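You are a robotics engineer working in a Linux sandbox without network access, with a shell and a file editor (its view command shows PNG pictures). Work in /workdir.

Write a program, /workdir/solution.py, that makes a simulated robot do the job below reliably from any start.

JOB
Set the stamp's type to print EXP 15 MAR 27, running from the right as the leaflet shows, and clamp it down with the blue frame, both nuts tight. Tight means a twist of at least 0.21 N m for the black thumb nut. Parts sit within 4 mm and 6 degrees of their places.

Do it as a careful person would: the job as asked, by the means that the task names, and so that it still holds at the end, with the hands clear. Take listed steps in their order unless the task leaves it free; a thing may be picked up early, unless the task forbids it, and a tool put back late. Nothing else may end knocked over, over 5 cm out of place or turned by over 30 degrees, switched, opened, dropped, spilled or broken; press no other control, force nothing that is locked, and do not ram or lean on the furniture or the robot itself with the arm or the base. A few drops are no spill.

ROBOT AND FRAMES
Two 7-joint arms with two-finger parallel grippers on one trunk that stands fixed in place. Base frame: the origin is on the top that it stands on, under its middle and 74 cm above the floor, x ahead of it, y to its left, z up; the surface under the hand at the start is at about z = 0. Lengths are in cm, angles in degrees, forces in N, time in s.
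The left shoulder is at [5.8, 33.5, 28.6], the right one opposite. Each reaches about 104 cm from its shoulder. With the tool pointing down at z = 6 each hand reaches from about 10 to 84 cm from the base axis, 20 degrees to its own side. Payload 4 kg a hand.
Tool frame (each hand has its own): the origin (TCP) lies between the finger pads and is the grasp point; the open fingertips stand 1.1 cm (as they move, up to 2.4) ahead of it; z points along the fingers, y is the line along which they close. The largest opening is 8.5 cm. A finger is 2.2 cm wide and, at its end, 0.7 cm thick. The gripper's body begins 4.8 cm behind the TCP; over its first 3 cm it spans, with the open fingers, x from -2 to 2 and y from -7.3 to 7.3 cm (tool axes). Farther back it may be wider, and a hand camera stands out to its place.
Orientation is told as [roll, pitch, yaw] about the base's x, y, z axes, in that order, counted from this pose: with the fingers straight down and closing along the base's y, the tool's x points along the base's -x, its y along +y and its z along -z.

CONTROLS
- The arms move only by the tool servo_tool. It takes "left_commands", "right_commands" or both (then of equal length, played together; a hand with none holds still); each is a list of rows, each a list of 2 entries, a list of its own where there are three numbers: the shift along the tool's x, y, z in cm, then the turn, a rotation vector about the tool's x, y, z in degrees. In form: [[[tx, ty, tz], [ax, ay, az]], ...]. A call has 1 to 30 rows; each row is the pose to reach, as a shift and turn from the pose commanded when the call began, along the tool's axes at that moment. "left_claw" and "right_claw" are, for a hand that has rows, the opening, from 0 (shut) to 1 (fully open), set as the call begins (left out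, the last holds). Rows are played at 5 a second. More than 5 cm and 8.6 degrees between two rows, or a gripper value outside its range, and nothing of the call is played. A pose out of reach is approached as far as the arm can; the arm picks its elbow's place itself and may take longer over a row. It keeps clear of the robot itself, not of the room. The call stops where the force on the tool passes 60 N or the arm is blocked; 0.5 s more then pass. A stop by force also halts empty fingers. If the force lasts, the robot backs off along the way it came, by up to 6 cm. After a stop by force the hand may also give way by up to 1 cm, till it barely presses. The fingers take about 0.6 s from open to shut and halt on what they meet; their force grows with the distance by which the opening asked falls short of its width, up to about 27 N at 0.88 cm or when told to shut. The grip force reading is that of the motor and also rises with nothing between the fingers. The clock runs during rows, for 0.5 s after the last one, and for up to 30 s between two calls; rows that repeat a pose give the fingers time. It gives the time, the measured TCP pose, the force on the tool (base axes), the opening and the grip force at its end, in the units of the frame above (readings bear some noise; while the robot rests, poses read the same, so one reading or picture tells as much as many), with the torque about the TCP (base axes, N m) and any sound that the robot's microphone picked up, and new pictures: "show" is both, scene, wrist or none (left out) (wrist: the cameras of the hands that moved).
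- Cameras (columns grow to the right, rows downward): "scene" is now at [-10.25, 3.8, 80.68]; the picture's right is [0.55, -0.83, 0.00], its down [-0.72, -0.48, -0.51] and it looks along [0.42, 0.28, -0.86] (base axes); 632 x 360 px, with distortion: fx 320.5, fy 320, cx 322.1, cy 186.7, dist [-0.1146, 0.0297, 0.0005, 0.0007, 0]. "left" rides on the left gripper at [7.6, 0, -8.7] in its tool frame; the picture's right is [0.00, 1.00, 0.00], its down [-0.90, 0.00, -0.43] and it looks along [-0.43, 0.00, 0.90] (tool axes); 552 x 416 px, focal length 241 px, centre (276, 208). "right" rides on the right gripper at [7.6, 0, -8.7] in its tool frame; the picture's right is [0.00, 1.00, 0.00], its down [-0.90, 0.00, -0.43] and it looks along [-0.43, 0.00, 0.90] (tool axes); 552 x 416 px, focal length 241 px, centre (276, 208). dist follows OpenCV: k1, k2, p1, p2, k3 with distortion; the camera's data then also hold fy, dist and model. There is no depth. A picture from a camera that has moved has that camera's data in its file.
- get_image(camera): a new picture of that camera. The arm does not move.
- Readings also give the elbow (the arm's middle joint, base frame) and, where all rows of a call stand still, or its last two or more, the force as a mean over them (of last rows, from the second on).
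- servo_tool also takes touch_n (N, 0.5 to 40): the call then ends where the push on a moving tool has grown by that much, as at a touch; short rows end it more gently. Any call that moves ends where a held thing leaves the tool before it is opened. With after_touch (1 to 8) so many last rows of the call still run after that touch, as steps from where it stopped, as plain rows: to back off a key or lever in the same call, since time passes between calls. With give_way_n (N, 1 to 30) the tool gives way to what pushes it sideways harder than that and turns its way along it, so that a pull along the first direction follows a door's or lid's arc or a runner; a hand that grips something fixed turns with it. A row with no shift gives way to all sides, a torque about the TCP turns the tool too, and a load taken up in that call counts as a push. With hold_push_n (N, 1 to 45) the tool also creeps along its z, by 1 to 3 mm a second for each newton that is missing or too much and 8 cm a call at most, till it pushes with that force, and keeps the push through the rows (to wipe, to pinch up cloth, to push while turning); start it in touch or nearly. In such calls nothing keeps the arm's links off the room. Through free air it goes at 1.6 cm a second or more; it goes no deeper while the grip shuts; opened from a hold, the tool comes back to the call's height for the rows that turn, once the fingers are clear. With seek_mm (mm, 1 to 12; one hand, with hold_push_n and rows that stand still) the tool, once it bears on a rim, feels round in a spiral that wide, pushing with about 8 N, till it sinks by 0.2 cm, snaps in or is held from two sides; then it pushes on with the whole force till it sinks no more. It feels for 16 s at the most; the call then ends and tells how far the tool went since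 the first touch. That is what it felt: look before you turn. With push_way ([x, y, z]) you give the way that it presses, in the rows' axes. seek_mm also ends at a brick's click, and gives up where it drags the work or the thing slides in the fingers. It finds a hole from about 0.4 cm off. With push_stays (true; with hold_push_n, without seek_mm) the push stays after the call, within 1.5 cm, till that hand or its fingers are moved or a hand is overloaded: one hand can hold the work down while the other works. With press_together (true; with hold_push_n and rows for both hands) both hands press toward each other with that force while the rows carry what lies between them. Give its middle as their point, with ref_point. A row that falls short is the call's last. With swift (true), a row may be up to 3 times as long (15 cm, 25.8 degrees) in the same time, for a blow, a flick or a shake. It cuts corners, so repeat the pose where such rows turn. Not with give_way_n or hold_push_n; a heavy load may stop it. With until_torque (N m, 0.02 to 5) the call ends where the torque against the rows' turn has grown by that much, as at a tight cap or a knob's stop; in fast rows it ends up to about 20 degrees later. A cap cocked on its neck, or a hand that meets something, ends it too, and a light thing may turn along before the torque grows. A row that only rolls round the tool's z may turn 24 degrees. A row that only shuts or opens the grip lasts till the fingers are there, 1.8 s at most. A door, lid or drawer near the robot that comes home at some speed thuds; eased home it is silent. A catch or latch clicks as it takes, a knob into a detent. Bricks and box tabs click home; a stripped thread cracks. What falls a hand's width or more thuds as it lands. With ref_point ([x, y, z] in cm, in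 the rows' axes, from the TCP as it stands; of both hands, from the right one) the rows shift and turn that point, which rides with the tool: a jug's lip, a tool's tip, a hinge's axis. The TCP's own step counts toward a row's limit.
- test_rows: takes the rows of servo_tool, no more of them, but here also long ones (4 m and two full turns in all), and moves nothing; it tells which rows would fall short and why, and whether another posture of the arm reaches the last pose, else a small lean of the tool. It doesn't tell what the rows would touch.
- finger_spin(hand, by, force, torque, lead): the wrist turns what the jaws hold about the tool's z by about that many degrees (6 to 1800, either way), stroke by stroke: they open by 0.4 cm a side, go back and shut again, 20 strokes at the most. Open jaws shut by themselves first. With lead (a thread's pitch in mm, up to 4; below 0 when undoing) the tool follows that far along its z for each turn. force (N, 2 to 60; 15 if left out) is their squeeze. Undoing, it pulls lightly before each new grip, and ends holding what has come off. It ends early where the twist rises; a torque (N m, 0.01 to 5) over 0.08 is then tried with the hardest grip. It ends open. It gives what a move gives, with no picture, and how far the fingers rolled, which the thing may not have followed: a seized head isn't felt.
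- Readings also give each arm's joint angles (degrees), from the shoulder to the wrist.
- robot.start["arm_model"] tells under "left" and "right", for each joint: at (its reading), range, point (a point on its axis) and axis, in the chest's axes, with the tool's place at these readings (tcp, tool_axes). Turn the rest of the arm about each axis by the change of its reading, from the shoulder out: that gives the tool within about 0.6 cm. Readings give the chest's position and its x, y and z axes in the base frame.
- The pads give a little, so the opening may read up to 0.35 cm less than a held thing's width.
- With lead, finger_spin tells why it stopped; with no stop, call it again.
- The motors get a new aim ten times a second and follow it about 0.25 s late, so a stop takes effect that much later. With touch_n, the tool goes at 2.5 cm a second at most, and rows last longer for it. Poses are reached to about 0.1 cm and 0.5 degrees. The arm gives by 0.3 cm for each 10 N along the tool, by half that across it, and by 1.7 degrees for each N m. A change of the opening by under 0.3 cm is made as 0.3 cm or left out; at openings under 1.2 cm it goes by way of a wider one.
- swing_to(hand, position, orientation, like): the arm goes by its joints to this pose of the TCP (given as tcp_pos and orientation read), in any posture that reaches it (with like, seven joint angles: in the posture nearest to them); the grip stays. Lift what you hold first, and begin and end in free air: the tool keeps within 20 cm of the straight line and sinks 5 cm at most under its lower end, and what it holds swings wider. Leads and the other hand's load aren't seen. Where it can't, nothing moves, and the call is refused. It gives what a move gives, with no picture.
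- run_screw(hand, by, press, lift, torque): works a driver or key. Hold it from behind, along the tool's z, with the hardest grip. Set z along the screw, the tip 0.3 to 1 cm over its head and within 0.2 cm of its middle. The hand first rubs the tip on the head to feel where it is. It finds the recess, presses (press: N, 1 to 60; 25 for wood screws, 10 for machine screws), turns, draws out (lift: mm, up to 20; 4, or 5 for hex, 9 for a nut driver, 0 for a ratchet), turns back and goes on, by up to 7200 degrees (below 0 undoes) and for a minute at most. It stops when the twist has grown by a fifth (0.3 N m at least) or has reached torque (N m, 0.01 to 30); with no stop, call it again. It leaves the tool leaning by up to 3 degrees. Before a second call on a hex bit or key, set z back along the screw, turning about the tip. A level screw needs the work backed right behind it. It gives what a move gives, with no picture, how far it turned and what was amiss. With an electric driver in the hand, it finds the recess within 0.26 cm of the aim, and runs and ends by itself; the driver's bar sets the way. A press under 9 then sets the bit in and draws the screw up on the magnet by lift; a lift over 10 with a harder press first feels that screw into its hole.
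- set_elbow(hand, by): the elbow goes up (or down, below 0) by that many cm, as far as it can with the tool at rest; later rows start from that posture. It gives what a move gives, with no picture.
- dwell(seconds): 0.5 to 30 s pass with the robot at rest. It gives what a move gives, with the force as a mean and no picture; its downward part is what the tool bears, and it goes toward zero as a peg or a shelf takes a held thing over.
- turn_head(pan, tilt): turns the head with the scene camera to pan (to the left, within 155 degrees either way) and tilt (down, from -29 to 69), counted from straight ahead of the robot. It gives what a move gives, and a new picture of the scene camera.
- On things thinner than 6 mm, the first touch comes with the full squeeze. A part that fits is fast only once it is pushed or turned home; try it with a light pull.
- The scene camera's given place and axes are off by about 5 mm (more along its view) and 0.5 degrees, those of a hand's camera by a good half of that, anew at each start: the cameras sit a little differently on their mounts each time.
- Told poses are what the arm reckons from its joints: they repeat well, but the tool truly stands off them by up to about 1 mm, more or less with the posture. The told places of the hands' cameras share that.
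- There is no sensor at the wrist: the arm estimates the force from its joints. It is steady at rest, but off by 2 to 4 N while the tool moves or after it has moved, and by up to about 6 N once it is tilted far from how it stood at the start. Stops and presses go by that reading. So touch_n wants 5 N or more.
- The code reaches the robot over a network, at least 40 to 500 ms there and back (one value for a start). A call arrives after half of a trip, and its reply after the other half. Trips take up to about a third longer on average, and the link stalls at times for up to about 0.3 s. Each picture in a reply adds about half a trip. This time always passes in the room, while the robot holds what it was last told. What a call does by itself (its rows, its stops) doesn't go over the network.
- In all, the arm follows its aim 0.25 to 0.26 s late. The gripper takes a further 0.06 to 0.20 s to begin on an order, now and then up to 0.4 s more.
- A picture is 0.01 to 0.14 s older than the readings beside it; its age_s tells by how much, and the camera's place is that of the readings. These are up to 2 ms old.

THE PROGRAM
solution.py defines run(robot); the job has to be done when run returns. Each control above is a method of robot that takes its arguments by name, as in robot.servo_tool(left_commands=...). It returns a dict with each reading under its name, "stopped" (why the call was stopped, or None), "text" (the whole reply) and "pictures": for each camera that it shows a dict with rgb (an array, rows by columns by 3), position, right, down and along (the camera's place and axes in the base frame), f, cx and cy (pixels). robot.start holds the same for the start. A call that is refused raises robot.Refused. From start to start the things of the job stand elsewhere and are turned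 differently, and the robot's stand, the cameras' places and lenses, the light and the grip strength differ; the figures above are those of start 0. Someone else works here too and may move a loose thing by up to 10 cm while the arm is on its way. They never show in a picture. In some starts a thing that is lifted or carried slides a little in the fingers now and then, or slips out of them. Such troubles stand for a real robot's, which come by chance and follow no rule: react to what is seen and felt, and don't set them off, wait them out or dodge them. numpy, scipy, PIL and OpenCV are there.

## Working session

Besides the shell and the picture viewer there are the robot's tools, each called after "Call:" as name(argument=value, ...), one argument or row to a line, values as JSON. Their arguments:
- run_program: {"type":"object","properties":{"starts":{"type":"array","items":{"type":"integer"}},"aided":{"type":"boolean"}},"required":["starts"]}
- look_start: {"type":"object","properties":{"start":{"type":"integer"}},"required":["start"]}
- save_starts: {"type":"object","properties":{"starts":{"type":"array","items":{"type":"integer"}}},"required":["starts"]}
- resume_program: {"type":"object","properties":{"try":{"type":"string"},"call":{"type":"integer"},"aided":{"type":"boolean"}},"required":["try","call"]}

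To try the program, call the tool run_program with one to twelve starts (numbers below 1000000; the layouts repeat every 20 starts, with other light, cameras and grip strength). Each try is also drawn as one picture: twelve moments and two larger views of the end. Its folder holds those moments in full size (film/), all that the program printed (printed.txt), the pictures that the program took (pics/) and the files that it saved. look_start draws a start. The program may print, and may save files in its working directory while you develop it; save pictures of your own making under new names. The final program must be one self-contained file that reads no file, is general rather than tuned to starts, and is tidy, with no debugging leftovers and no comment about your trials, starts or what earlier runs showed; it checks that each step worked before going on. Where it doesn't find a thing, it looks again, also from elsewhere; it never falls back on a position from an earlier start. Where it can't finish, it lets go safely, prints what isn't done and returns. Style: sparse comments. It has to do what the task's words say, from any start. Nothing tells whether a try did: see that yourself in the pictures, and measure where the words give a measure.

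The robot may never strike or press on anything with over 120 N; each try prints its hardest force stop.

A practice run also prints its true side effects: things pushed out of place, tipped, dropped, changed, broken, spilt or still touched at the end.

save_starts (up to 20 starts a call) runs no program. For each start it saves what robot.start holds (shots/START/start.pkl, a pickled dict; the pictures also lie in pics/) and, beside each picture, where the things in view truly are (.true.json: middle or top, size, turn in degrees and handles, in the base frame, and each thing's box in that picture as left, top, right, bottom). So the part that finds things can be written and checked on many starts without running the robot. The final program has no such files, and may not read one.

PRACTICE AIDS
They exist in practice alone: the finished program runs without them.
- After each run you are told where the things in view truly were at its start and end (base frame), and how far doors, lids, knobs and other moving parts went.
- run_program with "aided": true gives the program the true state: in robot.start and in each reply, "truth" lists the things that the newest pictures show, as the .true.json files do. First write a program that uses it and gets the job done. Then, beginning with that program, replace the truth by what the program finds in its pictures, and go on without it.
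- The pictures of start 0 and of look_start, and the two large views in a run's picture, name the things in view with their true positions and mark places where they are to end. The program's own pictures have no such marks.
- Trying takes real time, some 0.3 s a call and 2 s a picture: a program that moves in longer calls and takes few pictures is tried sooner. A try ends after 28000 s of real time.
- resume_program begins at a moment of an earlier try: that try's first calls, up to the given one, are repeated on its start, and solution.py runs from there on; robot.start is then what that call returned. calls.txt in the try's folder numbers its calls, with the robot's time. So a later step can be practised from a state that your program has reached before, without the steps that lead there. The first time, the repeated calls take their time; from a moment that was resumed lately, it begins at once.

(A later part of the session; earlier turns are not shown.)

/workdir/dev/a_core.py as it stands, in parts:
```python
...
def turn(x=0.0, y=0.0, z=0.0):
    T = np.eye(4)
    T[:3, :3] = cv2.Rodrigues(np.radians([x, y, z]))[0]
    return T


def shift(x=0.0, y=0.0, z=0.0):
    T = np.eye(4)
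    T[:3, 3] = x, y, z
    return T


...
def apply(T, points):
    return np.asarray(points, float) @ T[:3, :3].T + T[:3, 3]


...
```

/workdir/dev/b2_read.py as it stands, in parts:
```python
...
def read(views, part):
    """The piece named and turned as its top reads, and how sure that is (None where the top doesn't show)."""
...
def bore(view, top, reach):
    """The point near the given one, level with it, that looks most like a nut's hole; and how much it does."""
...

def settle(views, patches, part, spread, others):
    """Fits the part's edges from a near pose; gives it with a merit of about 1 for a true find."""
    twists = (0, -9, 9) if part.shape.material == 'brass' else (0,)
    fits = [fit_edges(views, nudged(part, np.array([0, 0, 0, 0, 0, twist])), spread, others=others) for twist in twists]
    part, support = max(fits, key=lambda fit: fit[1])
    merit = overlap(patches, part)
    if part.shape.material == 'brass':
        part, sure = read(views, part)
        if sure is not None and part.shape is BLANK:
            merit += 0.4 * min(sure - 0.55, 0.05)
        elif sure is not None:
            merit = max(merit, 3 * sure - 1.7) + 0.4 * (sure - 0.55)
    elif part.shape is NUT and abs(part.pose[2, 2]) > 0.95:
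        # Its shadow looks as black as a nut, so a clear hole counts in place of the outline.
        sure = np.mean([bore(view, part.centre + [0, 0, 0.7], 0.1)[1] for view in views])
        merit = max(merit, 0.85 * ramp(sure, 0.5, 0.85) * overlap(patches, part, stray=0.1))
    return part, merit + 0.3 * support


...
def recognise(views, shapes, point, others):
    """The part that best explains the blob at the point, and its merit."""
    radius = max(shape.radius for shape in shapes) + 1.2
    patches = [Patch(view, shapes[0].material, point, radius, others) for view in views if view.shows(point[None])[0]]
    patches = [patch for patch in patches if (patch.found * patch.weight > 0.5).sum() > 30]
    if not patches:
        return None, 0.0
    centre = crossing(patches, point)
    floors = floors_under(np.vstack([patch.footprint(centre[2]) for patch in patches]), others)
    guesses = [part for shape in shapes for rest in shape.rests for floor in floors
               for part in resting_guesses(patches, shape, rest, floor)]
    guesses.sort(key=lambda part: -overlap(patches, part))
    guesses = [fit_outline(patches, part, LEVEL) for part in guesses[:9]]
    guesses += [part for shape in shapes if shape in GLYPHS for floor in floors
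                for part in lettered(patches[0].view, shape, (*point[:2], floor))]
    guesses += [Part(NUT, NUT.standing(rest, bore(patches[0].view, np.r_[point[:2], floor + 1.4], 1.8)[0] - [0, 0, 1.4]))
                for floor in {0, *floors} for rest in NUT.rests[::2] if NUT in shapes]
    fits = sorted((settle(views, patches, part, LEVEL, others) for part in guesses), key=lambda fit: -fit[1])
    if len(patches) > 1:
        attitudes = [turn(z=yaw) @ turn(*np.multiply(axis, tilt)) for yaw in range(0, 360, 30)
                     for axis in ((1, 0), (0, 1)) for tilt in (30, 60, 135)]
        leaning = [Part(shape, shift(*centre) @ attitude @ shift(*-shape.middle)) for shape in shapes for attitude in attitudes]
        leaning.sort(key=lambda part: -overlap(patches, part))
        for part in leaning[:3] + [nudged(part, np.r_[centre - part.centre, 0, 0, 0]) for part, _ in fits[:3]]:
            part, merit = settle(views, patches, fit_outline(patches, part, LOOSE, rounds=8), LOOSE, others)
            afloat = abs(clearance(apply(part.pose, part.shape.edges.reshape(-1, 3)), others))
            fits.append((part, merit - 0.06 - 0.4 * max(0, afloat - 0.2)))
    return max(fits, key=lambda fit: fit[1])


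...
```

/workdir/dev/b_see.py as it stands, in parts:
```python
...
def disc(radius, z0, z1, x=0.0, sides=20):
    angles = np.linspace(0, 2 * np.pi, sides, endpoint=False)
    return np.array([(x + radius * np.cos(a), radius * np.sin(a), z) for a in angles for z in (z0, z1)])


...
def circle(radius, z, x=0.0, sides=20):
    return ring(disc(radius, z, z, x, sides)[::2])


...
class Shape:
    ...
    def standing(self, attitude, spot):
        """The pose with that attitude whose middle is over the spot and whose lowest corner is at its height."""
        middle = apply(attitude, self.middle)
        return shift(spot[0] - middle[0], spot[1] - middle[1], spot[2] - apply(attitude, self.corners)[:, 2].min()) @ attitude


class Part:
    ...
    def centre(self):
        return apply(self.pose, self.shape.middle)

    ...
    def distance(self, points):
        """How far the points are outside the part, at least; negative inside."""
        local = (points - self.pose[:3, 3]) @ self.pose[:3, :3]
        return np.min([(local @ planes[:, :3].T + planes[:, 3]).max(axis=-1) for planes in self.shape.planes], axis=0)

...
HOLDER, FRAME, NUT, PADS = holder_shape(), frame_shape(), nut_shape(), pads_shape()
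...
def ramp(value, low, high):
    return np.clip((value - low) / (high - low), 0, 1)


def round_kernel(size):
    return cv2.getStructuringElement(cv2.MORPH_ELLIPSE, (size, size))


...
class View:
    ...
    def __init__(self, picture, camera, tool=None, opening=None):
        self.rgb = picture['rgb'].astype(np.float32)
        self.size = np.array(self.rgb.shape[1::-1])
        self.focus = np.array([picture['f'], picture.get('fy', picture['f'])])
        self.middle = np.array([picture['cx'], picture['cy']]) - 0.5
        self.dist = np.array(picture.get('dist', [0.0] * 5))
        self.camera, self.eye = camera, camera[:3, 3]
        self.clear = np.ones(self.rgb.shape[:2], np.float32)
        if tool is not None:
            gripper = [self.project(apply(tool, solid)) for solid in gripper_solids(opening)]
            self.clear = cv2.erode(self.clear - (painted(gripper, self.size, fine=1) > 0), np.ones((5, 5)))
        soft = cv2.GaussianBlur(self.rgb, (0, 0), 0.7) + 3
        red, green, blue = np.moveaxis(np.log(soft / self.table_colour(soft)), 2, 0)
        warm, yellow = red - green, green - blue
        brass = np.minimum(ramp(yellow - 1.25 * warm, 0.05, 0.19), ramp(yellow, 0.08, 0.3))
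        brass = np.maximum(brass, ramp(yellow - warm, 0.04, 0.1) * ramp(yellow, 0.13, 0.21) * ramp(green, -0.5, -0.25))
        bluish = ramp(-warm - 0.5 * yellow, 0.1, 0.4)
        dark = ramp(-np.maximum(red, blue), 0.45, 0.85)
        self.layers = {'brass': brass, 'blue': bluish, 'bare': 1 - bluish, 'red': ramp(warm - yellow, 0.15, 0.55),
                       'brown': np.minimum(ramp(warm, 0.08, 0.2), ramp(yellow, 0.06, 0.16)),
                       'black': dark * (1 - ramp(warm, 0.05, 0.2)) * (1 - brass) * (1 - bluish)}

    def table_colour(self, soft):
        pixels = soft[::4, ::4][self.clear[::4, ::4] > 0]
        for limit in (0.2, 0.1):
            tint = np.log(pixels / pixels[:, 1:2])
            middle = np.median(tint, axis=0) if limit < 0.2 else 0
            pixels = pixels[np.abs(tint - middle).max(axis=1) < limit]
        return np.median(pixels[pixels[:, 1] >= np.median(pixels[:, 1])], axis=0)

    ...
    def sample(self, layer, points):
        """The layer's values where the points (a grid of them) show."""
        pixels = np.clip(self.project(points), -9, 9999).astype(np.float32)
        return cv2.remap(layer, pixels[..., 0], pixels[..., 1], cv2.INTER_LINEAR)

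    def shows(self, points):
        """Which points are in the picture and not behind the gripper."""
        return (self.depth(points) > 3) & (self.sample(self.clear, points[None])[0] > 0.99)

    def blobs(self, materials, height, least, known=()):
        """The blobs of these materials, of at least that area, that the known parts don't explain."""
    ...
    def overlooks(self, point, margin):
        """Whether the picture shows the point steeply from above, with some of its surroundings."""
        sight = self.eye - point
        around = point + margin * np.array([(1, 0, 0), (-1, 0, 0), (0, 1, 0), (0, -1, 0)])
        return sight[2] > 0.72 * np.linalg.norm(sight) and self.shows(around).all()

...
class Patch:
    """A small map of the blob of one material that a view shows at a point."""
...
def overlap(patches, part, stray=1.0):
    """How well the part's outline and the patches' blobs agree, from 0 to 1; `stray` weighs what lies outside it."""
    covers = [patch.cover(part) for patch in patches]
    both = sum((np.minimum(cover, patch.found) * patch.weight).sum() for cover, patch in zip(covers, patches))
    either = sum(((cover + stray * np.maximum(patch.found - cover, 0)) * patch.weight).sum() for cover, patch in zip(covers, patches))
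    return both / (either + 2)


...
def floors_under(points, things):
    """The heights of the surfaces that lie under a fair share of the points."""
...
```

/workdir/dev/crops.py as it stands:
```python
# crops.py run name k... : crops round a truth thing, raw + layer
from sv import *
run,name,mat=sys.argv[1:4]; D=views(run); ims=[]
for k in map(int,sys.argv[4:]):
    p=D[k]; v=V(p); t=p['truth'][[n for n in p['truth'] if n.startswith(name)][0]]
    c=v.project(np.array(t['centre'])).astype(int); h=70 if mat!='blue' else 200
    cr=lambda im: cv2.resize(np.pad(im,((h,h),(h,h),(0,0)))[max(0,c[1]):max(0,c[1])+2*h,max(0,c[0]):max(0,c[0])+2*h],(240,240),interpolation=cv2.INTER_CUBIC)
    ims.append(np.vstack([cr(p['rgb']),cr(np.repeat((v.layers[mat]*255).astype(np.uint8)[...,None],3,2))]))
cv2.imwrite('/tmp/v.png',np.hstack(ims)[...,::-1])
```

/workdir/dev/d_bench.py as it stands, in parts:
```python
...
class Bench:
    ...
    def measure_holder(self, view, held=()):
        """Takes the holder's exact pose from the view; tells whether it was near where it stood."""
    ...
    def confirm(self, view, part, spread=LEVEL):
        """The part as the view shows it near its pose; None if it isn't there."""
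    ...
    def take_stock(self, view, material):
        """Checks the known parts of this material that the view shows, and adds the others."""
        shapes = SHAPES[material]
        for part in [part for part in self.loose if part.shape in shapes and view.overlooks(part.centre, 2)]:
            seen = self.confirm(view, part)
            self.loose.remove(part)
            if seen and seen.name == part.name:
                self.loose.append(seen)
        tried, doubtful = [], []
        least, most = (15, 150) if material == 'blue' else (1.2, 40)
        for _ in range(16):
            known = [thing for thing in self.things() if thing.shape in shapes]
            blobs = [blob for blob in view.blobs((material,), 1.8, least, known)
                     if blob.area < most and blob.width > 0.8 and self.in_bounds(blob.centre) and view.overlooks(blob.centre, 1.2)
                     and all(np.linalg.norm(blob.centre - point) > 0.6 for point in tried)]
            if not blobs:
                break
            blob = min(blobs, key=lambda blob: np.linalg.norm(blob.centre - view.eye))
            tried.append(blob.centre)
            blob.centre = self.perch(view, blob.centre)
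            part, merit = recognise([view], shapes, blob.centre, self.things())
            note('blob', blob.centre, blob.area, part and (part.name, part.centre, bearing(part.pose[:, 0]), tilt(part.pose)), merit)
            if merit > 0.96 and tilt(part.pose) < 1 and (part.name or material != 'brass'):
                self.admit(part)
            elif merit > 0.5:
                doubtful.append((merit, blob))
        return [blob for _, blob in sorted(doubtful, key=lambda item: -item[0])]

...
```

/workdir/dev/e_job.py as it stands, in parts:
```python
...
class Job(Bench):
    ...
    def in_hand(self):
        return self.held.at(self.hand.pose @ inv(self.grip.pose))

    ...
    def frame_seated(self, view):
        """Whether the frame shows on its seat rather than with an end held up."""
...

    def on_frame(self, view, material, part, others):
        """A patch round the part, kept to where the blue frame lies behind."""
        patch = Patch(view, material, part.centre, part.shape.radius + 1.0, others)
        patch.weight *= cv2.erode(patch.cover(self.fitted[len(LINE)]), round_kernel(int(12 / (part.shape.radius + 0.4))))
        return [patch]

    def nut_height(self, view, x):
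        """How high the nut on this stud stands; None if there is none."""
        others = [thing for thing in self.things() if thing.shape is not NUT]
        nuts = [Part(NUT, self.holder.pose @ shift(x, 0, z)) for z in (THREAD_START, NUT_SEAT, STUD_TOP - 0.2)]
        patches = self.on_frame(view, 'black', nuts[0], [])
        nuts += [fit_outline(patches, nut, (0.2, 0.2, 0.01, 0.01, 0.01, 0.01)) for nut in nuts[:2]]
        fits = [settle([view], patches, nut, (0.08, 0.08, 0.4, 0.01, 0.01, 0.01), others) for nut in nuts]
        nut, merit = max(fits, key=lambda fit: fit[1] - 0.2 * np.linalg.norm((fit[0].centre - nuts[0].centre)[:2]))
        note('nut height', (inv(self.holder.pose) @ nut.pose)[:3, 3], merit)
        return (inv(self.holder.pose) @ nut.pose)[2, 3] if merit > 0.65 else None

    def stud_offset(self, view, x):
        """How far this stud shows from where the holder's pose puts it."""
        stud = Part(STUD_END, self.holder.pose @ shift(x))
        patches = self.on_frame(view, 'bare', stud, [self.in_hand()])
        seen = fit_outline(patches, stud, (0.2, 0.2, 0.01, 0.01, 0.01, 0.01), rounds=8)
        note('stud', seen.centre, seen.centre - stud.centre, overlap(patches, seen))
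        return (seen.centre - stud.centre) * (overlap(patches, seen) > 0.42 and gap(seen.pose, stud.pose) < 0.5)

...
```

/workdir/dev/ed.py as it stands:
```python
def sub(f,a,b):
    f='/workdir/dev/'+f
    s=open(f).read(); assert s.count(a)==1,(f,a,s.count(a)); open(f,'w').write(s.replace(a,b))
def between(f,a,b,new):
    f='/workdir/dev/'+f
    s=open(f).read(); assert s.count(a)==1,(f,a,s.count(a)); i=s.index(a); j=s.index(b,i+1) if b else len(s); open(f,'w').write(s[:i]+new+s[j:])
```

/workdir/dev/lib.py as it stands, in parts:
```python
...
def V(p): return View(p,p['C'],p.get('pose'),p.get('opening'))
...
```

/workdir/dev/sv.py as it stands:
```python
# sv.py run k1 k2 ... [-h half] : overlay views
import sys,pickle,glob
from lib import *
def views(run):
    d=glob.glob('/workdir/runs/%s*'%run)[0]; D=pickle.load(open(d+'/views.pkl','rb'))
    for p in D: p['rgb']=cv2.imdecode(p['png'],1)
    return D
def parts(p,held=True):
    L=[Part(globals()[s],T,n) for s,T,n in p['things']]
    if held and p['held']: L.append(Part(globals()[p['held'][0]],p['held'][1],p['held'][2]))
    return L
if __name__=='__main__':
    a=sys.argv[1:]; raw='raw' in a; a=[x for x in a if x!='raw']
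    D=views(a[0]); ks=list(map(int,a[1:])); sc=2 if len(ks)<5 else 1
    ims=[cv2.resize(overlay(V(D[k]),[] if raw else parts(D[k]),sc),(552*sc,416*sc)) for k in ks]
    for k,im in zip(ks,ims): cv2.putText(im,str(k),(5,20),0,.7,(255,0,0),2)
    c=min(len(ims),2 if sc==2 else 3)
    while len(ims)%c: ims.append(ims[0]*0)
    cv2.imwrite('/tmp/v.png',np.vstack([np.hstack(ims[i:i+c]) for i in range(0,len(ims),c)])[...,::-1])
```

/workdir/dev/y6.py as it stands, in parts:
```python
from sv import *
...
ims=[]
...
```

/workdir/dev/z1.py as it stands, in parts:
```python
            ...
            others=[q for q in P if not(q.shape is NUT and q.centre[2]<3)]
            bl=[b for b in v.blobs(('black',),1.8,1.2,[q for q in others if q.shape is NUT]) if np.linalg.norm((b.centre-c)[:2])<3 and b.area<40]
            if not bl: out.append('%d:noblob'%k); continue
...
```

```bash
cd /workdir/dev; python - <<'E'
from ed import *
between('b2_read.py','''    guesses += [Part(NUT, NUT.standing(rest, bore(''','''    fits = sorted((settle(views''','''    guesses += [part for floor in {0, *floors} if NUT in shapes for part in bored(patches[0].view, (*point[:2], floor), others)]
''')
sub('b2_read.py','''def settle(views, patches, part, spread, others):''','''def bored(view, spot, others):
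    """The nut near the spot, upright and upturned, if a hole shows there and the floor is at that height."""
    hole, sure = bore(view, np.add(spot, [0, 0, 1.4]), 1.8)
    if sure < 0.6 or spot[2] not in floors_under(hole + disc(0.8, 0, 0), others):
        return []
    return [Part(NUT, NUT.standing(rest, (*hole[:2], spot[2]))) for rest in NUT.rests[::2]]


def settle(views, patches, part, spread, others):''')
between('b_see.py',"        dark = ramp(-np.maximum(red, blue), 0.45, 0.85)","    def table_colour",'''        black = ramp(-np.maximum(red, blue), 0.45, 0.85) * (1 - ramp(warm, 0.05, 0.2)) * (1 - brass) * (1 - bluish)
        holes = ramp(cv2.morphologyEx(green, cv2.MORPH_BLACKHAT, round_kernel(15)), 0.25, 0.55) * (cv2.blur(black, (19, 19)) > 0.75)
        self.layers = {'brass': brass, 'blue': bluish, 'bare': 1 - bluish, 'red': ramp(warm - yellow, 0.15, 0.55),
                       'brown': np.minimum(ramp(warm, 0.08, 0.2), ramp(yellow, 0.06, 0.16)), 'black': black,
                       'hole': cv2.dilate(cv2.erode(holes * self.clear, np.ones((3, 3))), round_kernel(15))}

''')
sub('d_bench.py','''            blobs = [blob for blob in view.blobs((material,), 1.8, least, known)
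''','''            blobs = [blob for layer in layers for blob in view.blobs((layer,), 1.8, least, known)
''')
sub('d_bench.py','''        least, most = (15, 150) if material == 'blue' else (1.2, 40)
''','''        least, most = (15, 150) if material == 'blue' else (1.2, 40)
        layers = ('hole', 'black') if material == 'black' else (material,)
''')
s=open('z1.py').read().replace("bl=[b for b in v.blobs(('black',),1.8,1.2,[q for q in others if q.shape is NUT])","hb=[b for b in v.blobs(('hole',),1.8,1.2) if v.overlooks(b.centre,1.2)]; out.append('H%d'%len(hb)); bl=[b for L in('hole','black') for b in v.blobs((L,),1.8,1.2,[q for q in others if q.shape is NUT])")
open('z1.py','w').write(s)
E
python z1.py 023 022; python crops.py 022_start40 nut0 black 32 33; cp /tmp/v.png /tmp/v0.png; python crops.py 022_start40 nut1 black 32 33; python -c "
import cv2,numpy as np
cv2.imwrite('/tmp/v.png',np.hstack([cv2.imread('/tmp/v0.png'),cv2.imread('/tmp/v.png')]))"
```

```text
023_start61 H2 39:z1.3 e0.04 dz0.0 t0 m1.08 b0.94| H2 39:z1.3 e0.04 dz0.0 t0 m1.10 b0.95| H2 40:z1.3 e0.03 dz0.0 t0 m1.06 b0.95|
023_start62
023_start63
023_start66 H2 57:z1.3 e0.04 dz0.0 t0 m1.06 b0.95| H2 57:z1.3 e0.06 dz0.0 t0 m1.11 b0.95| H2 58:z1.3 e0.02 dz0.0 t0 m1.05 b0.96|
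023_start67 H2 37:z1.3 e0.21 dz0.0 t0 m1.02 b0.95| H2 37:z1.3 e0.17 dz0.0 t0 m1.08 b0.96| H2 38:z1.3 e0.13 dz0.0 t0 m1.03 b0.96|
023_start68
023_start69 H2 69:z1.3 e0.06 dz0.0 t0 m1.02 b0.94| H2 69:z1.3 e0.04 dz0.0 t0 m1.02 b0.93| H2 70:z1.3 e0.06 dz0.0 t0 m1.00 b0.95|
023_start70 H4 48:z1.3 e0.07 dz0.0 t0 m1.05 b0.84| H4 48:z1.3 e0.03 dz0.0 t0 m1.09 b0.95| H2 49:z1.3 e0.05 dz0.0 t0 m1.06 b0.90| H2 51:z0.7 e0.01 dz0.0 t0 m0.89 b0.95| H3 59:z0.7 e0.05 dz0.0 t0 m0.92 b0.95| H2 60:z0.7 e0.01 dz0.0 t0 m0.86 b0.93| H2 61:z0.7 e0.03 dz0.0 t0 m0.92 b0.96| H1 62:z0.7 e0.02 dz0.0 t0 m0.86 b0.94| H2 63:z0.7 e0.06 dz0.0 t0 m0.91 b0.94| H1 64:z0.7 e0.06 dz0.0 t0 m0.91 b0.93|
022_start40 H1 32:z1.3 e0.08 dz0.0 t0 m0.81 b0.95| H1 32:z1.3 e0.06 dz0.0 t0 m1.04 b0.95| H1 33:z1.3 e0.10 dz0.0 t0 m0.38 b0.94|
022_start41 H2 33:z1.3 e0.05 dz0.0 t0 m1.08 b0.95| H2 33:z1.3 e0.06 dz0.0 t0 m1.11 b0.93| H2 34:z1.3 e0.03 dz0.0 t0 m1.07 b0.93|
022_start44 H2 30:z1.3 e0.02 dz0.0 t0 m0.98 b0.96| H2 30:z1.3 e0.03 dz0.0 t0 m1.02 b0.96| H2 31:z1.3 e0.04 dz0.0 t0 m1.04 b0.94|
022_start45 H2 34:z1.3 e0.08 dz0.0 t0 m1.08 b0.95| H2 34:z1.3 e0.09 dz0.0 t0 m1.08 b0.92| H3 35:z1.3 e0.06 dz0.0 t0 m1.07 b0.94|
022_start55 H2 34:z1.3 e0.13 dz0.0 t0 m0.96 b0.95| H2 34:z1.3 e0.09 dz-0.0 t0 m0.98 b0.94| H3 35:z1.3 e0.07 dz0.0 t0 m1.07 b0.97|
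022_start56 H2 30:z1.3 e0.04 dz0.0 t0 m1.05 b0.96| H2 30:z1.3 e0.01 dz0.0 t0 m1.10 b0.94| H2 31:z1.3 e0.06 dz0.0 t0 m1.07 b0.95|
022_start57 H2 30:z1.3 e0.09 dz0.0 t0 m1.02 b0.96| H2 30:z1.3 e0.11 dz0.0 t0 m1.08 b0.96| H2 31:z1.3 e0.01 dz0.0 t0 m1.01 b0.96|
022_start59 H2 30:z1.3 e0.05 dz0.0 t0 m1.07 b0.94| H2 30:z1.3 e0.03 dz0.0 t0 m1.09 b0.93| H2 31:z1.3 e0.05 dz0.0 t0 m1.08 b0.94|
```

View /tmp/v.png

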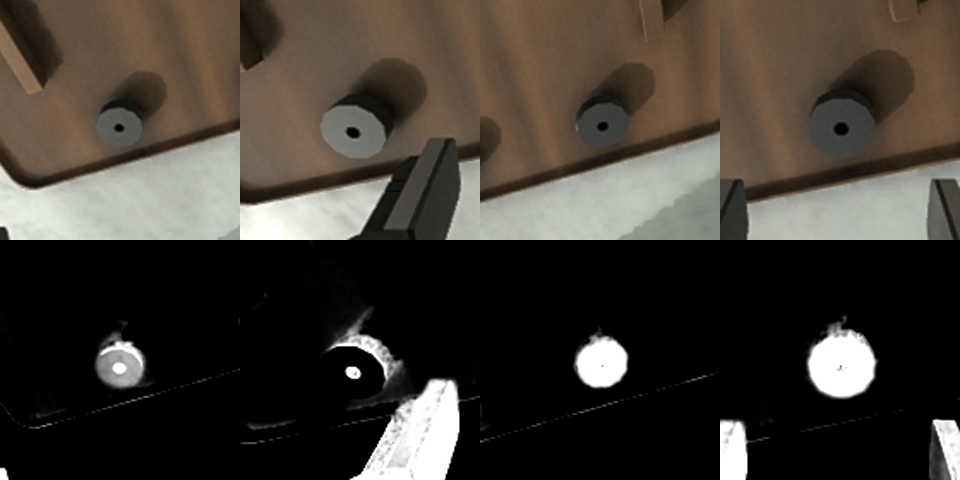

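```bash
cd /workdir/dev; cat > z2.py <<'E'
from sv import *
R=[]
for pre in sys.argv[1:]:
  for d in sorted(glob.glob('/workdir/runs/%s*'%pre)):
    D=views(d.split('/')[-1]); lo=(9,); ln=(9,)
    for k,p in enumerate(D):
        if p.get('pose') is None: continue
        t=p['truth'].get('clamp frame'); v=None
        if t and t['tilt']<2:
            T=shift(*t['centre'])@turn(z=t['yaw']); v=V(p)
            for sx in(1,-1):
                q=apply(T,[(sx*x,y,.25) for x in(7.3,8) for y in(-1.4,1.4)])
                if v.shows(q).all() and v.overlooks(q[0],.5) and not (p['held'] and p['held'][0]!='FRAME'):
                    b=np.median(v.sample(v.layers['blue'],q[None])); lo=min(lo,(round(float(b),2),k,np.median(v.sample(v.rgb,q[None])[0],0).round().tolist()))
        for n,t in p['truth'].items():
            if n.startswith('nut') and not p['held']:
                v=v or V(p); q=np.array(t['centre'])+disc(.8,.7,.7,sides=6)
                if v.shows(q).all() and v.overlooks(q[0],.5):
                    b=np.median(v.sample(v.layers['black'],q[None])); ln=min(ln,(round(float(b),2),k,np.median(v.sample(v.rgb,q[None])[0],0).round().tolist()))
    print(d[-11:],lo,ln)
E
python z2.py 019 020 022
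```

```text
019_start15 (0.39, 60, [85.0, 94.0, 106.0]) (0.18, 59, [84.0, 79.0, 72.0])
019_start18 (0.61, 26, [79.0, 97.0, 116.0]) (0.62, 26, [70.0, 71.0, 67.0])
/019_start2 (1.0, 1, [74.0, 100.0, 128.0]) (0.98, 27, [68.0, 72.0, 72.0])
/019_start3 (0.88, 35, [59.0, 78.0, 98.0]) (0.89, 36, [83.0, 84.0, 83.0])
/019_start4 (0.47, 60, [96.0, 123.0, 148.0]) (0.71, 58, [74.0, 80.0, 80.0])
/019_start5 (0.5, 52, [68.0, 87.0, 111.0]) (0.58, 53, [68.0, 72.0, 75.0])
/019_start6 (1.0, 1, [63.0, 78.0, 92.0]) (0.92, 27, [71.0, 73.0, 68.0])
/019_start7 (1.0, 26, [44.0, 69.0, 91.0]) (0.96, 27, [63.0, 63.0, 60.0])
020_start10 (1.0, 1, [42.0, 64.0, 83.0]) (0.29, 45, [61.0, 60.0, 58.0])
020_start11 (1.0, 1, [44.0, 68.0, 93.0]) (1.0, 1, [56.0, 56.0, 57.0])
020_start12 (0.69, 29, [75.0, 96.0, 120.0]) (0.97, 26, [63.0, 64.0, 64.0])
020_start13 (0.59, 39, [66.0, 81.0, 96.0]) (0.85, 39, [57.0, 56.0, 54.0])
020_start14 (0.88, 26, [68.0, 88.0, 111.0]) (0.8, 26, [70.0, 70.0, 68.0])
020_start15 (0.45, 39, [99.0, 107.0, 122.0]) (0.95, 37, [69.0, 64.0, 58.0])
/020_start8 (0.77, 36, [42.0, 54.0, 66.0]) (0.58, 34, [59.0, 58.0, 59.0])
/020_start9 (0.74, 34, [75.0, 96.0, 115.0]) (0.85, 34, [70.0, 71.0, 67.0])
022_start40 (0.36, 24, [115.0, 136.0, 156.0]) (0.0, 33, [114.0, 115.0, 110.0])
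022_start41 (0.53, 29, [123.0, 138.0, 155.0]) (0.41, 29, [111.0, 103.0, 94.0])
022_start44 (0.49, 29, [75.0, 87.0, 106.0]) (0.77, 27, [56.0, 56.0, 54.0])
022_start45 (0.5, 48, [54.0, 68.0, 86.0]) (0.39, 30, [89.0, 94.0, 95.0])
022_start55 (0.39, 33, [120.0, 142.0, 164.0]) (0.86, 31, [76.0, 78.0, 77.0])
022_start56 (0.34, 43, [74.0, 90.0, 116.0]) (0.0, 32, [75.0, 61.0, 53.0])
022_start57 (1.0, 1, [55.0, 77.0, 103.0]) (1.0, 1, [48.0, 47.0, 47.0])
022_start59 (0.66, 26, [94.0, 118.0, 149.0]) (0.53, 26, [91.0, 93.0, 93.0])
```

```bash
cd /workdir/dev; cat > z3.py <<'E'
# frame confirm / seated scores over logged views
from sv import *
import lib
last=[None]
def note(*a): last[0]=a
lib.note=note
for pre in sys.argv[1:]:
  for d in sorted(glob.glob('/workdir/runs/%s*'%pre)):
    D=views(d.split('/')[-1]); out=[]
    for k,p in enumerate(D):
        if p.get('pose') is None or p['held']: continue
        P=parts(p); F=[q for q in P if q.shape is FRAME]
        if not F: continue
        H=P[2]; v=None; j=Job.__new__(Job); j.trays={0:P[0],1:P[1]}; j.holder=H
        j.fitted=[q for q in P[3:] if H.distance(q.centre[None])[0]<1.5]; j.loose=[q for q in P[3:] if q not in j.fitted]
        near=np.linalg.norm((p['pose'][:3,3]-F[0].centre)[:2])<5
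        if not near: continue
        v=V(p)
        if F[0] in j.loose: j.confirm(v,F[0]); out.append('%d:c%.2f'%(k,last[0][-1]))
        elif len(j.fitted)>7:
            j.measure_holder(v); ok=j.frame_seated(v); a=last[0][1]; out.append('%d:s%.2f/%.2f'%(k,a[0],a[1:].max()))
    print(d[-11:],*out)
E
python z3.py 019_start15 019_start4 019_start5 020_start15 020_start8 022 > /tmp/a.txt
python - <<'E'
from ed import *
between('b_see.py',"        bluish = ramp(-warm - 0.5 * yellow, 0.1, 0.4)","    def table_colour",'''        cool = -warm - 0.5 * yellow
        bluish = np.maximum(ramp(cool, 0.1, 0.4), ramp(cool, 0.1, 0.21) * ramp(blue, -0.9, -0.55))
        grey = (1 - ramp(warm, 0.05, 0.2)) * (1 - brass) * (1 - bluish)
        rim = cv2.erode(green, cv2.circle(np.zeros((17, 17), np.uint8), (8, 8), 8, 1))
        holes = ramp(rim - green, 0.2, 0.5) * (cv2.blur(grey, (19, 19)) > 0.6) * self.clear
        self.layers = {'brass': brass, 'blue': bluish, 'bare': 1 - bluish, 'red': ramp(warm - yellow, 0.15, 0.55),
                       'brown': np.minimum(ramp(warm, 0.08, 0.2), ramp(yellow, 0.06, 0.16)),
                       'black': grey * ramp(-np.maximum(red, blue), 0.45, 0.85), 'hole': cv2.dilate(holes, round_kernel(17))}

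''')
between('b2_read.py',"        # Its shadow looks as black","    return part, merit + 0.3",'''        # A nut's shadow looks as black as itself and its top may glare, so a clear hole counts in place of the outline.
        sure = np.mean([bore(view, part.centre + [0, 0, 0.7], 0.1)[1] for view in views])
        merit = max(merit, 0.85 * ramp(sure, 0.5, 0.85) * max(overlap(patches, part, stray=0.1), ramp(support, 0.2, 0.6)))
''')
sub('e_job.py',"patches = self.on_frame(view, 'black', nuts[0], [])","patches = self.on_frame(view, nuts[0], [])")
sub('e_job.py',"patches = self.on_frame(view, 'bare', stud, [self.in_hand()])","patches = self.on_frame(view, stud, [self.in_hand()])")
sub('e_job.py','''    def on_frame(self, view, material, part, others):
        """A patch round the part, kept to where the blue frame lies behind."""
        patch = Patch(view, material,''','''    def on_frame(self, view, part, others):
        """A patch of what hides the blue frame round the part."""
        patch = Patch(view, 'bare',''')
E
python z3.py 019_start15 019_start4 019_start5 020_start15 020_start8 022 > /tmp/b.txt; paste /tmp/a.txt /tmp/b.txt; python z1.py 023 022; python y9.py 019 020 022 | tail -1; python y6.py 022
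```

```text
019_start15 52:c1.13 54:s0.72/0.67 59:s0.73/0.70 60:s0.74/0.70	019_start15 52:c1.20 54:s0.88/0.80 59:s0.85/0.80 60:s0.86/0.80
/019_start4 58:c1.12 60:s0.76/0.71 72:s0.89/0.81	/019_start4 58:c1.16 60:s0.86/0.79 72:s0.91/0.81
/019_start5 54:c1.17 56:s0.92/0.85 68:s0.88/0.83	/019_start5 54:c1.18 56:s0.94/0.85 68:s0.92/0.83
020_start15 37:c1.12 39:s0.72/0.68	020_start15 37:c1.19 39:s0.88/0.80
/020_start8 30:c1.14 32:s0.87/0.82 48:s0.88/0.84	/020_start8 30:c1.17 32:s0.90/0.85 48:s0.89/0.85
022_start40 29:c1.20 31:s0.88/0.83 47:s0.84/0.80	022_start40 29:c1.22 31:s0.90/0.85 47:s0.87/0.83
022_start41 30:c1.19 32:s0.91/0.86 44:s0.87/0.84	022_start41 30:c1.21 32:s0.94/0.89 44:s0.89/0.86
022_start44 27:c1.15 29:s0.79/0.72 41:s0.88/0.82	022_start44 27:c1.18 29:s0.90/0.81 41:s0.91/0.82
022_start45 31:c1.19 33:s0.91/0.86 43:s0.72/0.70 54:s0.87/0.84	022_start45 31:c1.21 33:s0.93/0.86 43:s0.74/0.71 54:s0.90/0.86
022_start55 31:c1.11 33:s0.69/0.65 45:s0.88/0.82	022_start55 31:c1.17 33:s0.86/0.78 45:s0.90/0.83
022_start56 27:c1.11 29:s0.72/0.66 43:s0.70/0.65	022_start56 27:c1.19 29:s0.87/0.78 43:s0.82/0.75
022_start57 27:c1.18 29:s0.90/0.85 41:s0.87/0.84	022_start57 27:c1.20 29:s0.92/0.87 41:s0.90/0.86
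022_start59 27:c1.18 29:s0.93/0.87 41:s0.89/0.85	022_start59 27:c1.21 29:s0.94/0.89 41:s0.91/0.87
023_start61 H2 39:z1.3 e0.04 dz0.0 t0 m1.08 b0.94| H2 39:z1.3 e0.04 dz0.0 t0 m1.10 b0.95| H2 40:z1.3 e0.03 dz0.0 t0 m1.06 b0.95|
023_start62
023_start63
023_start66 H2 57:z1.3 e0.04 dz0.0 t0 m1.06 b0.95| H2 57:z1.3 e0.06 dz0.0 t0 m1.11 b0.95| H2 58:z1.3 e0.02 dz0.0 t0 m1.05 b0.96|
023_start67 H2 37:z1.3 e0.21 dz0.0 t0 m1.02 b0.95| H2 37:z1.3 e0.17 dz0.0 t0 m1.08 b0.96| H1 38:z1.3 e0.13 dz0.0 t0 m1.03 b0.96|
023_start68
023_start69 H2 69:z1.3 e0.06 dz0.0 t0 m1.02 b0.94| H2 69:z1.3 e0.04 dz0.0 t0 m1.02 b0.93| H2 70:z1.3 e0.06 dz0.0 t0 m1.00 b0.95|
023_start70 H2 48:z1.3 e0.06 dz0.0 t0 m1.06 b0.84| H2 48:z1.3 e0.03 dz0.0 t0 m1.09 b0.95| H2 49:z1.3 e0.05 dz0.0 t0 m1.06 b0.90| H1 51:z0.7 e0.01 dz0.0 t0 m0.90 b0.95| H1 59:z0.7 e0.05 dz0.0 t0 m0.92 b0.95| H1 60:z0.7 e0.01 dz0.0 t0 m0.86 b0.93| H1 61:z0.7 e0.03 dz0.0 t0 m0.92 b0.96| H1 62:z0.7 e0.02 dz0.0 t0 m0.86 b0.94| H1 63:z0.7 e0.06 dz0.0 t0 m0.91 b0.94| H1 64:z0.7 e0.06 dz0.0 t0 m0.92 b0.93|
022_start40 H2 32:z1.3 e0.08 dz0.0 t0 m0.81 b0.95| H2 32:z1.3 e0.06 dz0.0 t0 m1.04 b0.95| H2 33:z1.3 e0.10 dz0.0 t0 m0.99 b0.94|
022_start41 H2 33:z1.3 e0.05 dz0.0 t0 m1.08 b0.95| H2 33:z1.3 e0.06 dz0.0 t0 m1.11 b0.93| H2 34:z1.3 e0.03 dz0.0 t0 m1.07 b0.93|
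022_start44 H2 30:z1.3 e0.02 dz0.0 t0 m0.98 b0.96| H2 30:z1.3 e0.03 dz0.0 t0 m1.02 b0.96| H2 31:z1.3 e0.04 dz0.0 t0 m1.04 b0.94|
022_start45 H2 34:z1.3 e0.08 dz0.0 t0 m1.08 b0.95| H2 34:z1.3 e0.09 dz0.0 t0 m1.08 b0.93| H2 35:z1.3 e0.06 dz0.0 t0 m1.07 b0.94|
022_start55 H2 34:z1.3 e0.13 dz0.0 t0 m0.96 b0.95| H2 34:z1.3 e0.09 dz-0.0 t0 m0.98 b0.94| H2 35:z1.3 e0.07 dz0.0 t0 m1.07 b0.97|
022_start56 H2 30:z1.3 e0.04 dz0.0 t0 m1.05 b0.96| H2 30:z1.3 e0.02 dz0.0 t0 m1.10 b0.95| H2 31:z1.3 e0.06 dz0.0 t0 m1.07 b0.95|
022_start57 H2 30:z1.3 e0.09 dz0.0 t0 m1.02 b0.96| H2 30:z1.3 e0.11 dz0.0 t0 m1.08 b0.96| H2 31:z1.3 e0.01 dz0.0 t0 m1.01 b0.96|
022_start59 H2 30:z1.3 e0.05 dz0.0 t0 m1.07 b0.94| H2 30:z1.3 e0.02 dz0.0 t0 m1.09 b0.93| H2 31:z1.3 e0.05 dz0.0 t0 m1.08 b0.94|
[0.013 1.114] [0.095 0.019] [-0.237  1.05 ] [0.352 1.148]
22_start40 10.0 [-0.051 -0.1  ] [-0.096 -0.102]
22_start40 -10.0 [-0.151 -0.034] [-0.103 -0.071]
22_start41 10.0 [-0.001 -0.072] [ 0.057 -0.05 ]
22_start41 -10.0 [ 0.126 -0.073] [ 0.092 -0.046]
22_start44 10.0 [ 0.021 -0.043] [ 0.053 -0.007]
22_start44 -10.0 [-0.074  0.018] [-0.059  0.027]
22_start45 10.0 [ 0.117 -0.133] [ 0.083 -0.062]
22_start45 -10.0 [0.328 0.047] [0.288 0.121]
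22_start45 -10.0 [ 0.177 -0.317] [ 0.035 -0.048]
22_start55 10.0 [ 0.186 -0.077] [0.098 0.01 ]
22_start55 -10.0 [ 0.037 -0.039] [-0.001  0.01 ]
22_start56 10.0 [ 0.004 -0.168] [ 0.018 -0.097]
22_start56 -10.0 [0.003 0.008] [ 0.048 -0.026]
22_start57 10.0 [-0.143 -0.038] [-0.016  0.021]
22_start57 -10.0 [ 0.117 -0.024] [ 0.021 -0.03 ]
22_start59 10.0 [0.003 0.022] [0.04  0.034]
22_start59 -10.0 [0.163 0.06 ] [0.028 0.015]
```

```bash
cd /workdir/dev; ls -la; wc -l *.py; cat build.py
```

```text
total 340
drwxr-xr-x 2 agent agent  4096 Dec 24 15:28 .
drwxr-xr-x 7 agent agent  4096 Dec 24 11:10 ..
-rw-r--r-- 1 agent agent  9096 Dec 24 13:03 a_core.py
-rw-r--r-- 1 agent agent 11352 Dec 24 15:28 b2_read.py
-rw-r--r-- 1 agent agent 22744 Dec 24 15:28 b_see.py
-rw-r--r-- 1 agent agent  2330 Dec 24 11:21 base.py
-rw-r--r-- 1 agent agent   451 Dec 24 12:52 build.py
-rw-r--r-- 1 agent agent  5146 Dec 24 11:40 c_aided.py
-rw-r--r-- 1 agent agent  6017 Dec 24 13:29 c_plan.py
-rw-r--r-- 1 agent agent   645 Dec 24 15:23 crops.py
-rw-r--r-- 1 agent agent 16333 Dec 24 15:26 d_bench.py
-rw-r--r-- 1 agent agent  3848 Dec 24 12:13 d_collect.py
-rw-r--r-- 1 agent agent  1224 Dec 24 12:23 dat.py
-rw-r--r-- 1 agent agent  4023 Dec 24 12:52 dbg.py
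-rw-r--r-- 1 agent agent   693 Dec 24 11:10 e1.py
-rw-r--r-- 1 agent agent  1248 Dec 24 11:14 e2.py
-rw-r--r-- 1 agent agent  1321 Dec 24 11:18 e3.py
-rw-r--r-- 1 agent agent  1327 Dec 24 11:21 e4.py
-rw-r--r-- 1 agent agent   682 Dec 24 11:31 e5.py
-rw-r--r-- 1 agent agent  1173 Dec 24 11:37 e6.py
-rw-r--r-- 1 agent agent   905 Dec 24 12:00 e7.py
-rw-r--r-- 1 agent agent 22256 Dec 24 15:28 e_job.py
-rw-r--r-- 1 agent agent   328 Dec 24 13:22 ed.py
-rw-r--r-- 1 agent agent  2359 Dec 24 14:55 f_faults.py
-rw-r--r-- 1 agent agent   781 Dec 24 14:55 faults.txt
-rw-r--r-- 1 agent agent  5796 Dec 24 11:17 fit0.py
-rw-r--r-- 1 agent agent   829 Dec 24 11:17 g1.pkl
-rw-r--r-- 1 agent agent   956 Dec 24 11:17 g1.py
-rw-r--r-- 1 agent agent  1277 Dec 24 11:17 g2.py
-rw-r--r-- 1 agent agent  1173 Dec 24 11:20 g3.py
-rw-r--r-- 1 agent agent  1926 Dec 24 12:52 lib.py
-rw-r--r-- 1 agent agent  1699 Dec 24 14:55 mkf.py
-rw-r--r-- 1 agent agent   657 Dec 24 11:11 mont.py
-rw-r--r-- 1 agent agent   279 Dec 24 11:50 res.py
-rw-r--r-- 1 agent agent  1637 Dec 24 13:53 sm.py
-rw-r--r-- 1 agent agent   957 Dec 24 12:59 sv.py
-rw-r--r-- 1 agent agent   736 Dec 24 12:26 t1.py
-rw-r--r-- 1 agent agent   584 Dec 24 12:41 t10.py
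-rw-r--r-- 1 agent agent   629 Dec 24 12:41 t11.py
-rw-r--r-- 1 agent agent   894 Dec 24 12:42 t12.py
-rw-r--r-- 1 agent agent  1118 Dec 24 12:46 t13.py
-rw-r--r-- 1 agent agent  2866 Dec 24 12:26 t2.py
-rw-r--r-- 1 agent agent  1020 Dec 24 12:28 t3.py
-rw-r--r-- 1 agent agent   969 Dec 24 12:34 t4.py
-rw-r--r-- 1 agent agent  1476 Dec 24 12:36 t5.py
-rw-r--r-- 1 agent agent  1111 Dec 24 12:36 t6.py
-rw-r--r-- 1 agent agent  1354 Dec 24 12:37 t7.py
-rw-r--r-- 1 agent agent   872 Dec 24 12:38 t8.py
-rw-r--r-- 1 agent agent   929 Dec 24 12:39 t9.py
-rw-r--r-- 1 agent agent  1052 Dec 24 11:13 vis.py
-rw-r--r-- 1 agent agent  1232 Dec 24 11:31 w1.py
-rw-r--r-- 1 agent agent  1220 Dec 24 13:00 x1.py
-rw-r--r-- 1 agent agent   834 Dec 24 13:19 y1.py
-rw-r--r-- 1 agent agent  1011 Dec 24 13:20 y2.py
-rw-r--r-- 1 agent agent   622 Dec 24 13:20 y3.py
-rw-r--r-- 1 agent agent   682 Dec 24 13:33 y4.out
-rw-r--r-- 1 agent agent  1877 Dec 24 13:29 y4.py
-rw-r--r-- 1 agent agent  1450 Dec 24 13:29 y5.py
-rw-r--r-- 1 agent agent  1066 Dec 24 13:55 y6.py
-rw-r--r-- 1 agent agent   969 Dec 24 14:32 y7.py
-rw-r--r-- 1 agent agent   766 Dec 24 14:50 y8.py
-rw-r--r-- 1 agent agent  1237 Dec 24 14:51 y9.py
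-rw-r--r-- 1 agent agent  1409 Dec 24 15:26 z1.py
-rw-r--r-- 1 agent agent  1148 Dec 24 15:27 z2.py
-rw-r--r-- 1 agent agent   985 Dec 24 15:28 z3.py
   241 a_core.py
   190 b2_read.py
   434 b_see.py
    43 base.py
     8 build.py
    83 c_aided.py
   123 c_plan.py
     9 crops.py
   293 d_bench.py
    73 d_collect.py
    24 dat.py
    76 dbg.py
    21 e1.py
    23 e2.py
    23 e3.py
    20 e4.py
    13 e5.py
    23 e6.py
    17 e7.py
   444 e_job.py
     6 ed.py
    47 f_faults.py
    97 fit0.py
    17 g1.py
    18 g2.py
    18 g3.py
    37 lib.py
    43 mkf.py
    14 mont.py
     7 res.py
    25 sm.py
    19 sv.py
    13 t1.py
    11 t10.py
    10 t11.py
    15 t12.py
    13 t13.py
    51 t2.py
    20 t3.py
    20 t4.py
    27 t5.py
    19 t6.py
    23 t7.py
    12 t8.py
    14 t9.py
    22 vis.py
    20 w1.py
    20 x1.py
    17 y1.py
    15 y2.py
     9 y3.py
    29 y4.py
    18 y5.py
    15 y6.py
    16 y7.py
    11 y8.py
    26 y9.py
    22 z1.py
    20 z2.py
    22 z3.py
  3059 total
import sys,re
s=''.join(open('/workdir/dev/%s.py'%f).read() for f in('a_core','b_see','b2_read','c_plan','d_bench','e_job'))
if 'final' in sys.argv:
    s=''.join(l for l in s.splitlines(True) if not re.match(r'\s*note\(',l))
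else:
    s+=open('/workdir/dev/dbg.py').read()
    for f in sys.argv[1:]: s+=open('/workdir/dev/%s.py'%f).read()
open('/workdir/solution.py','w').write(s); compile(s,'solution.py','exec'); print(len(s.splitlines()),'lines')
```

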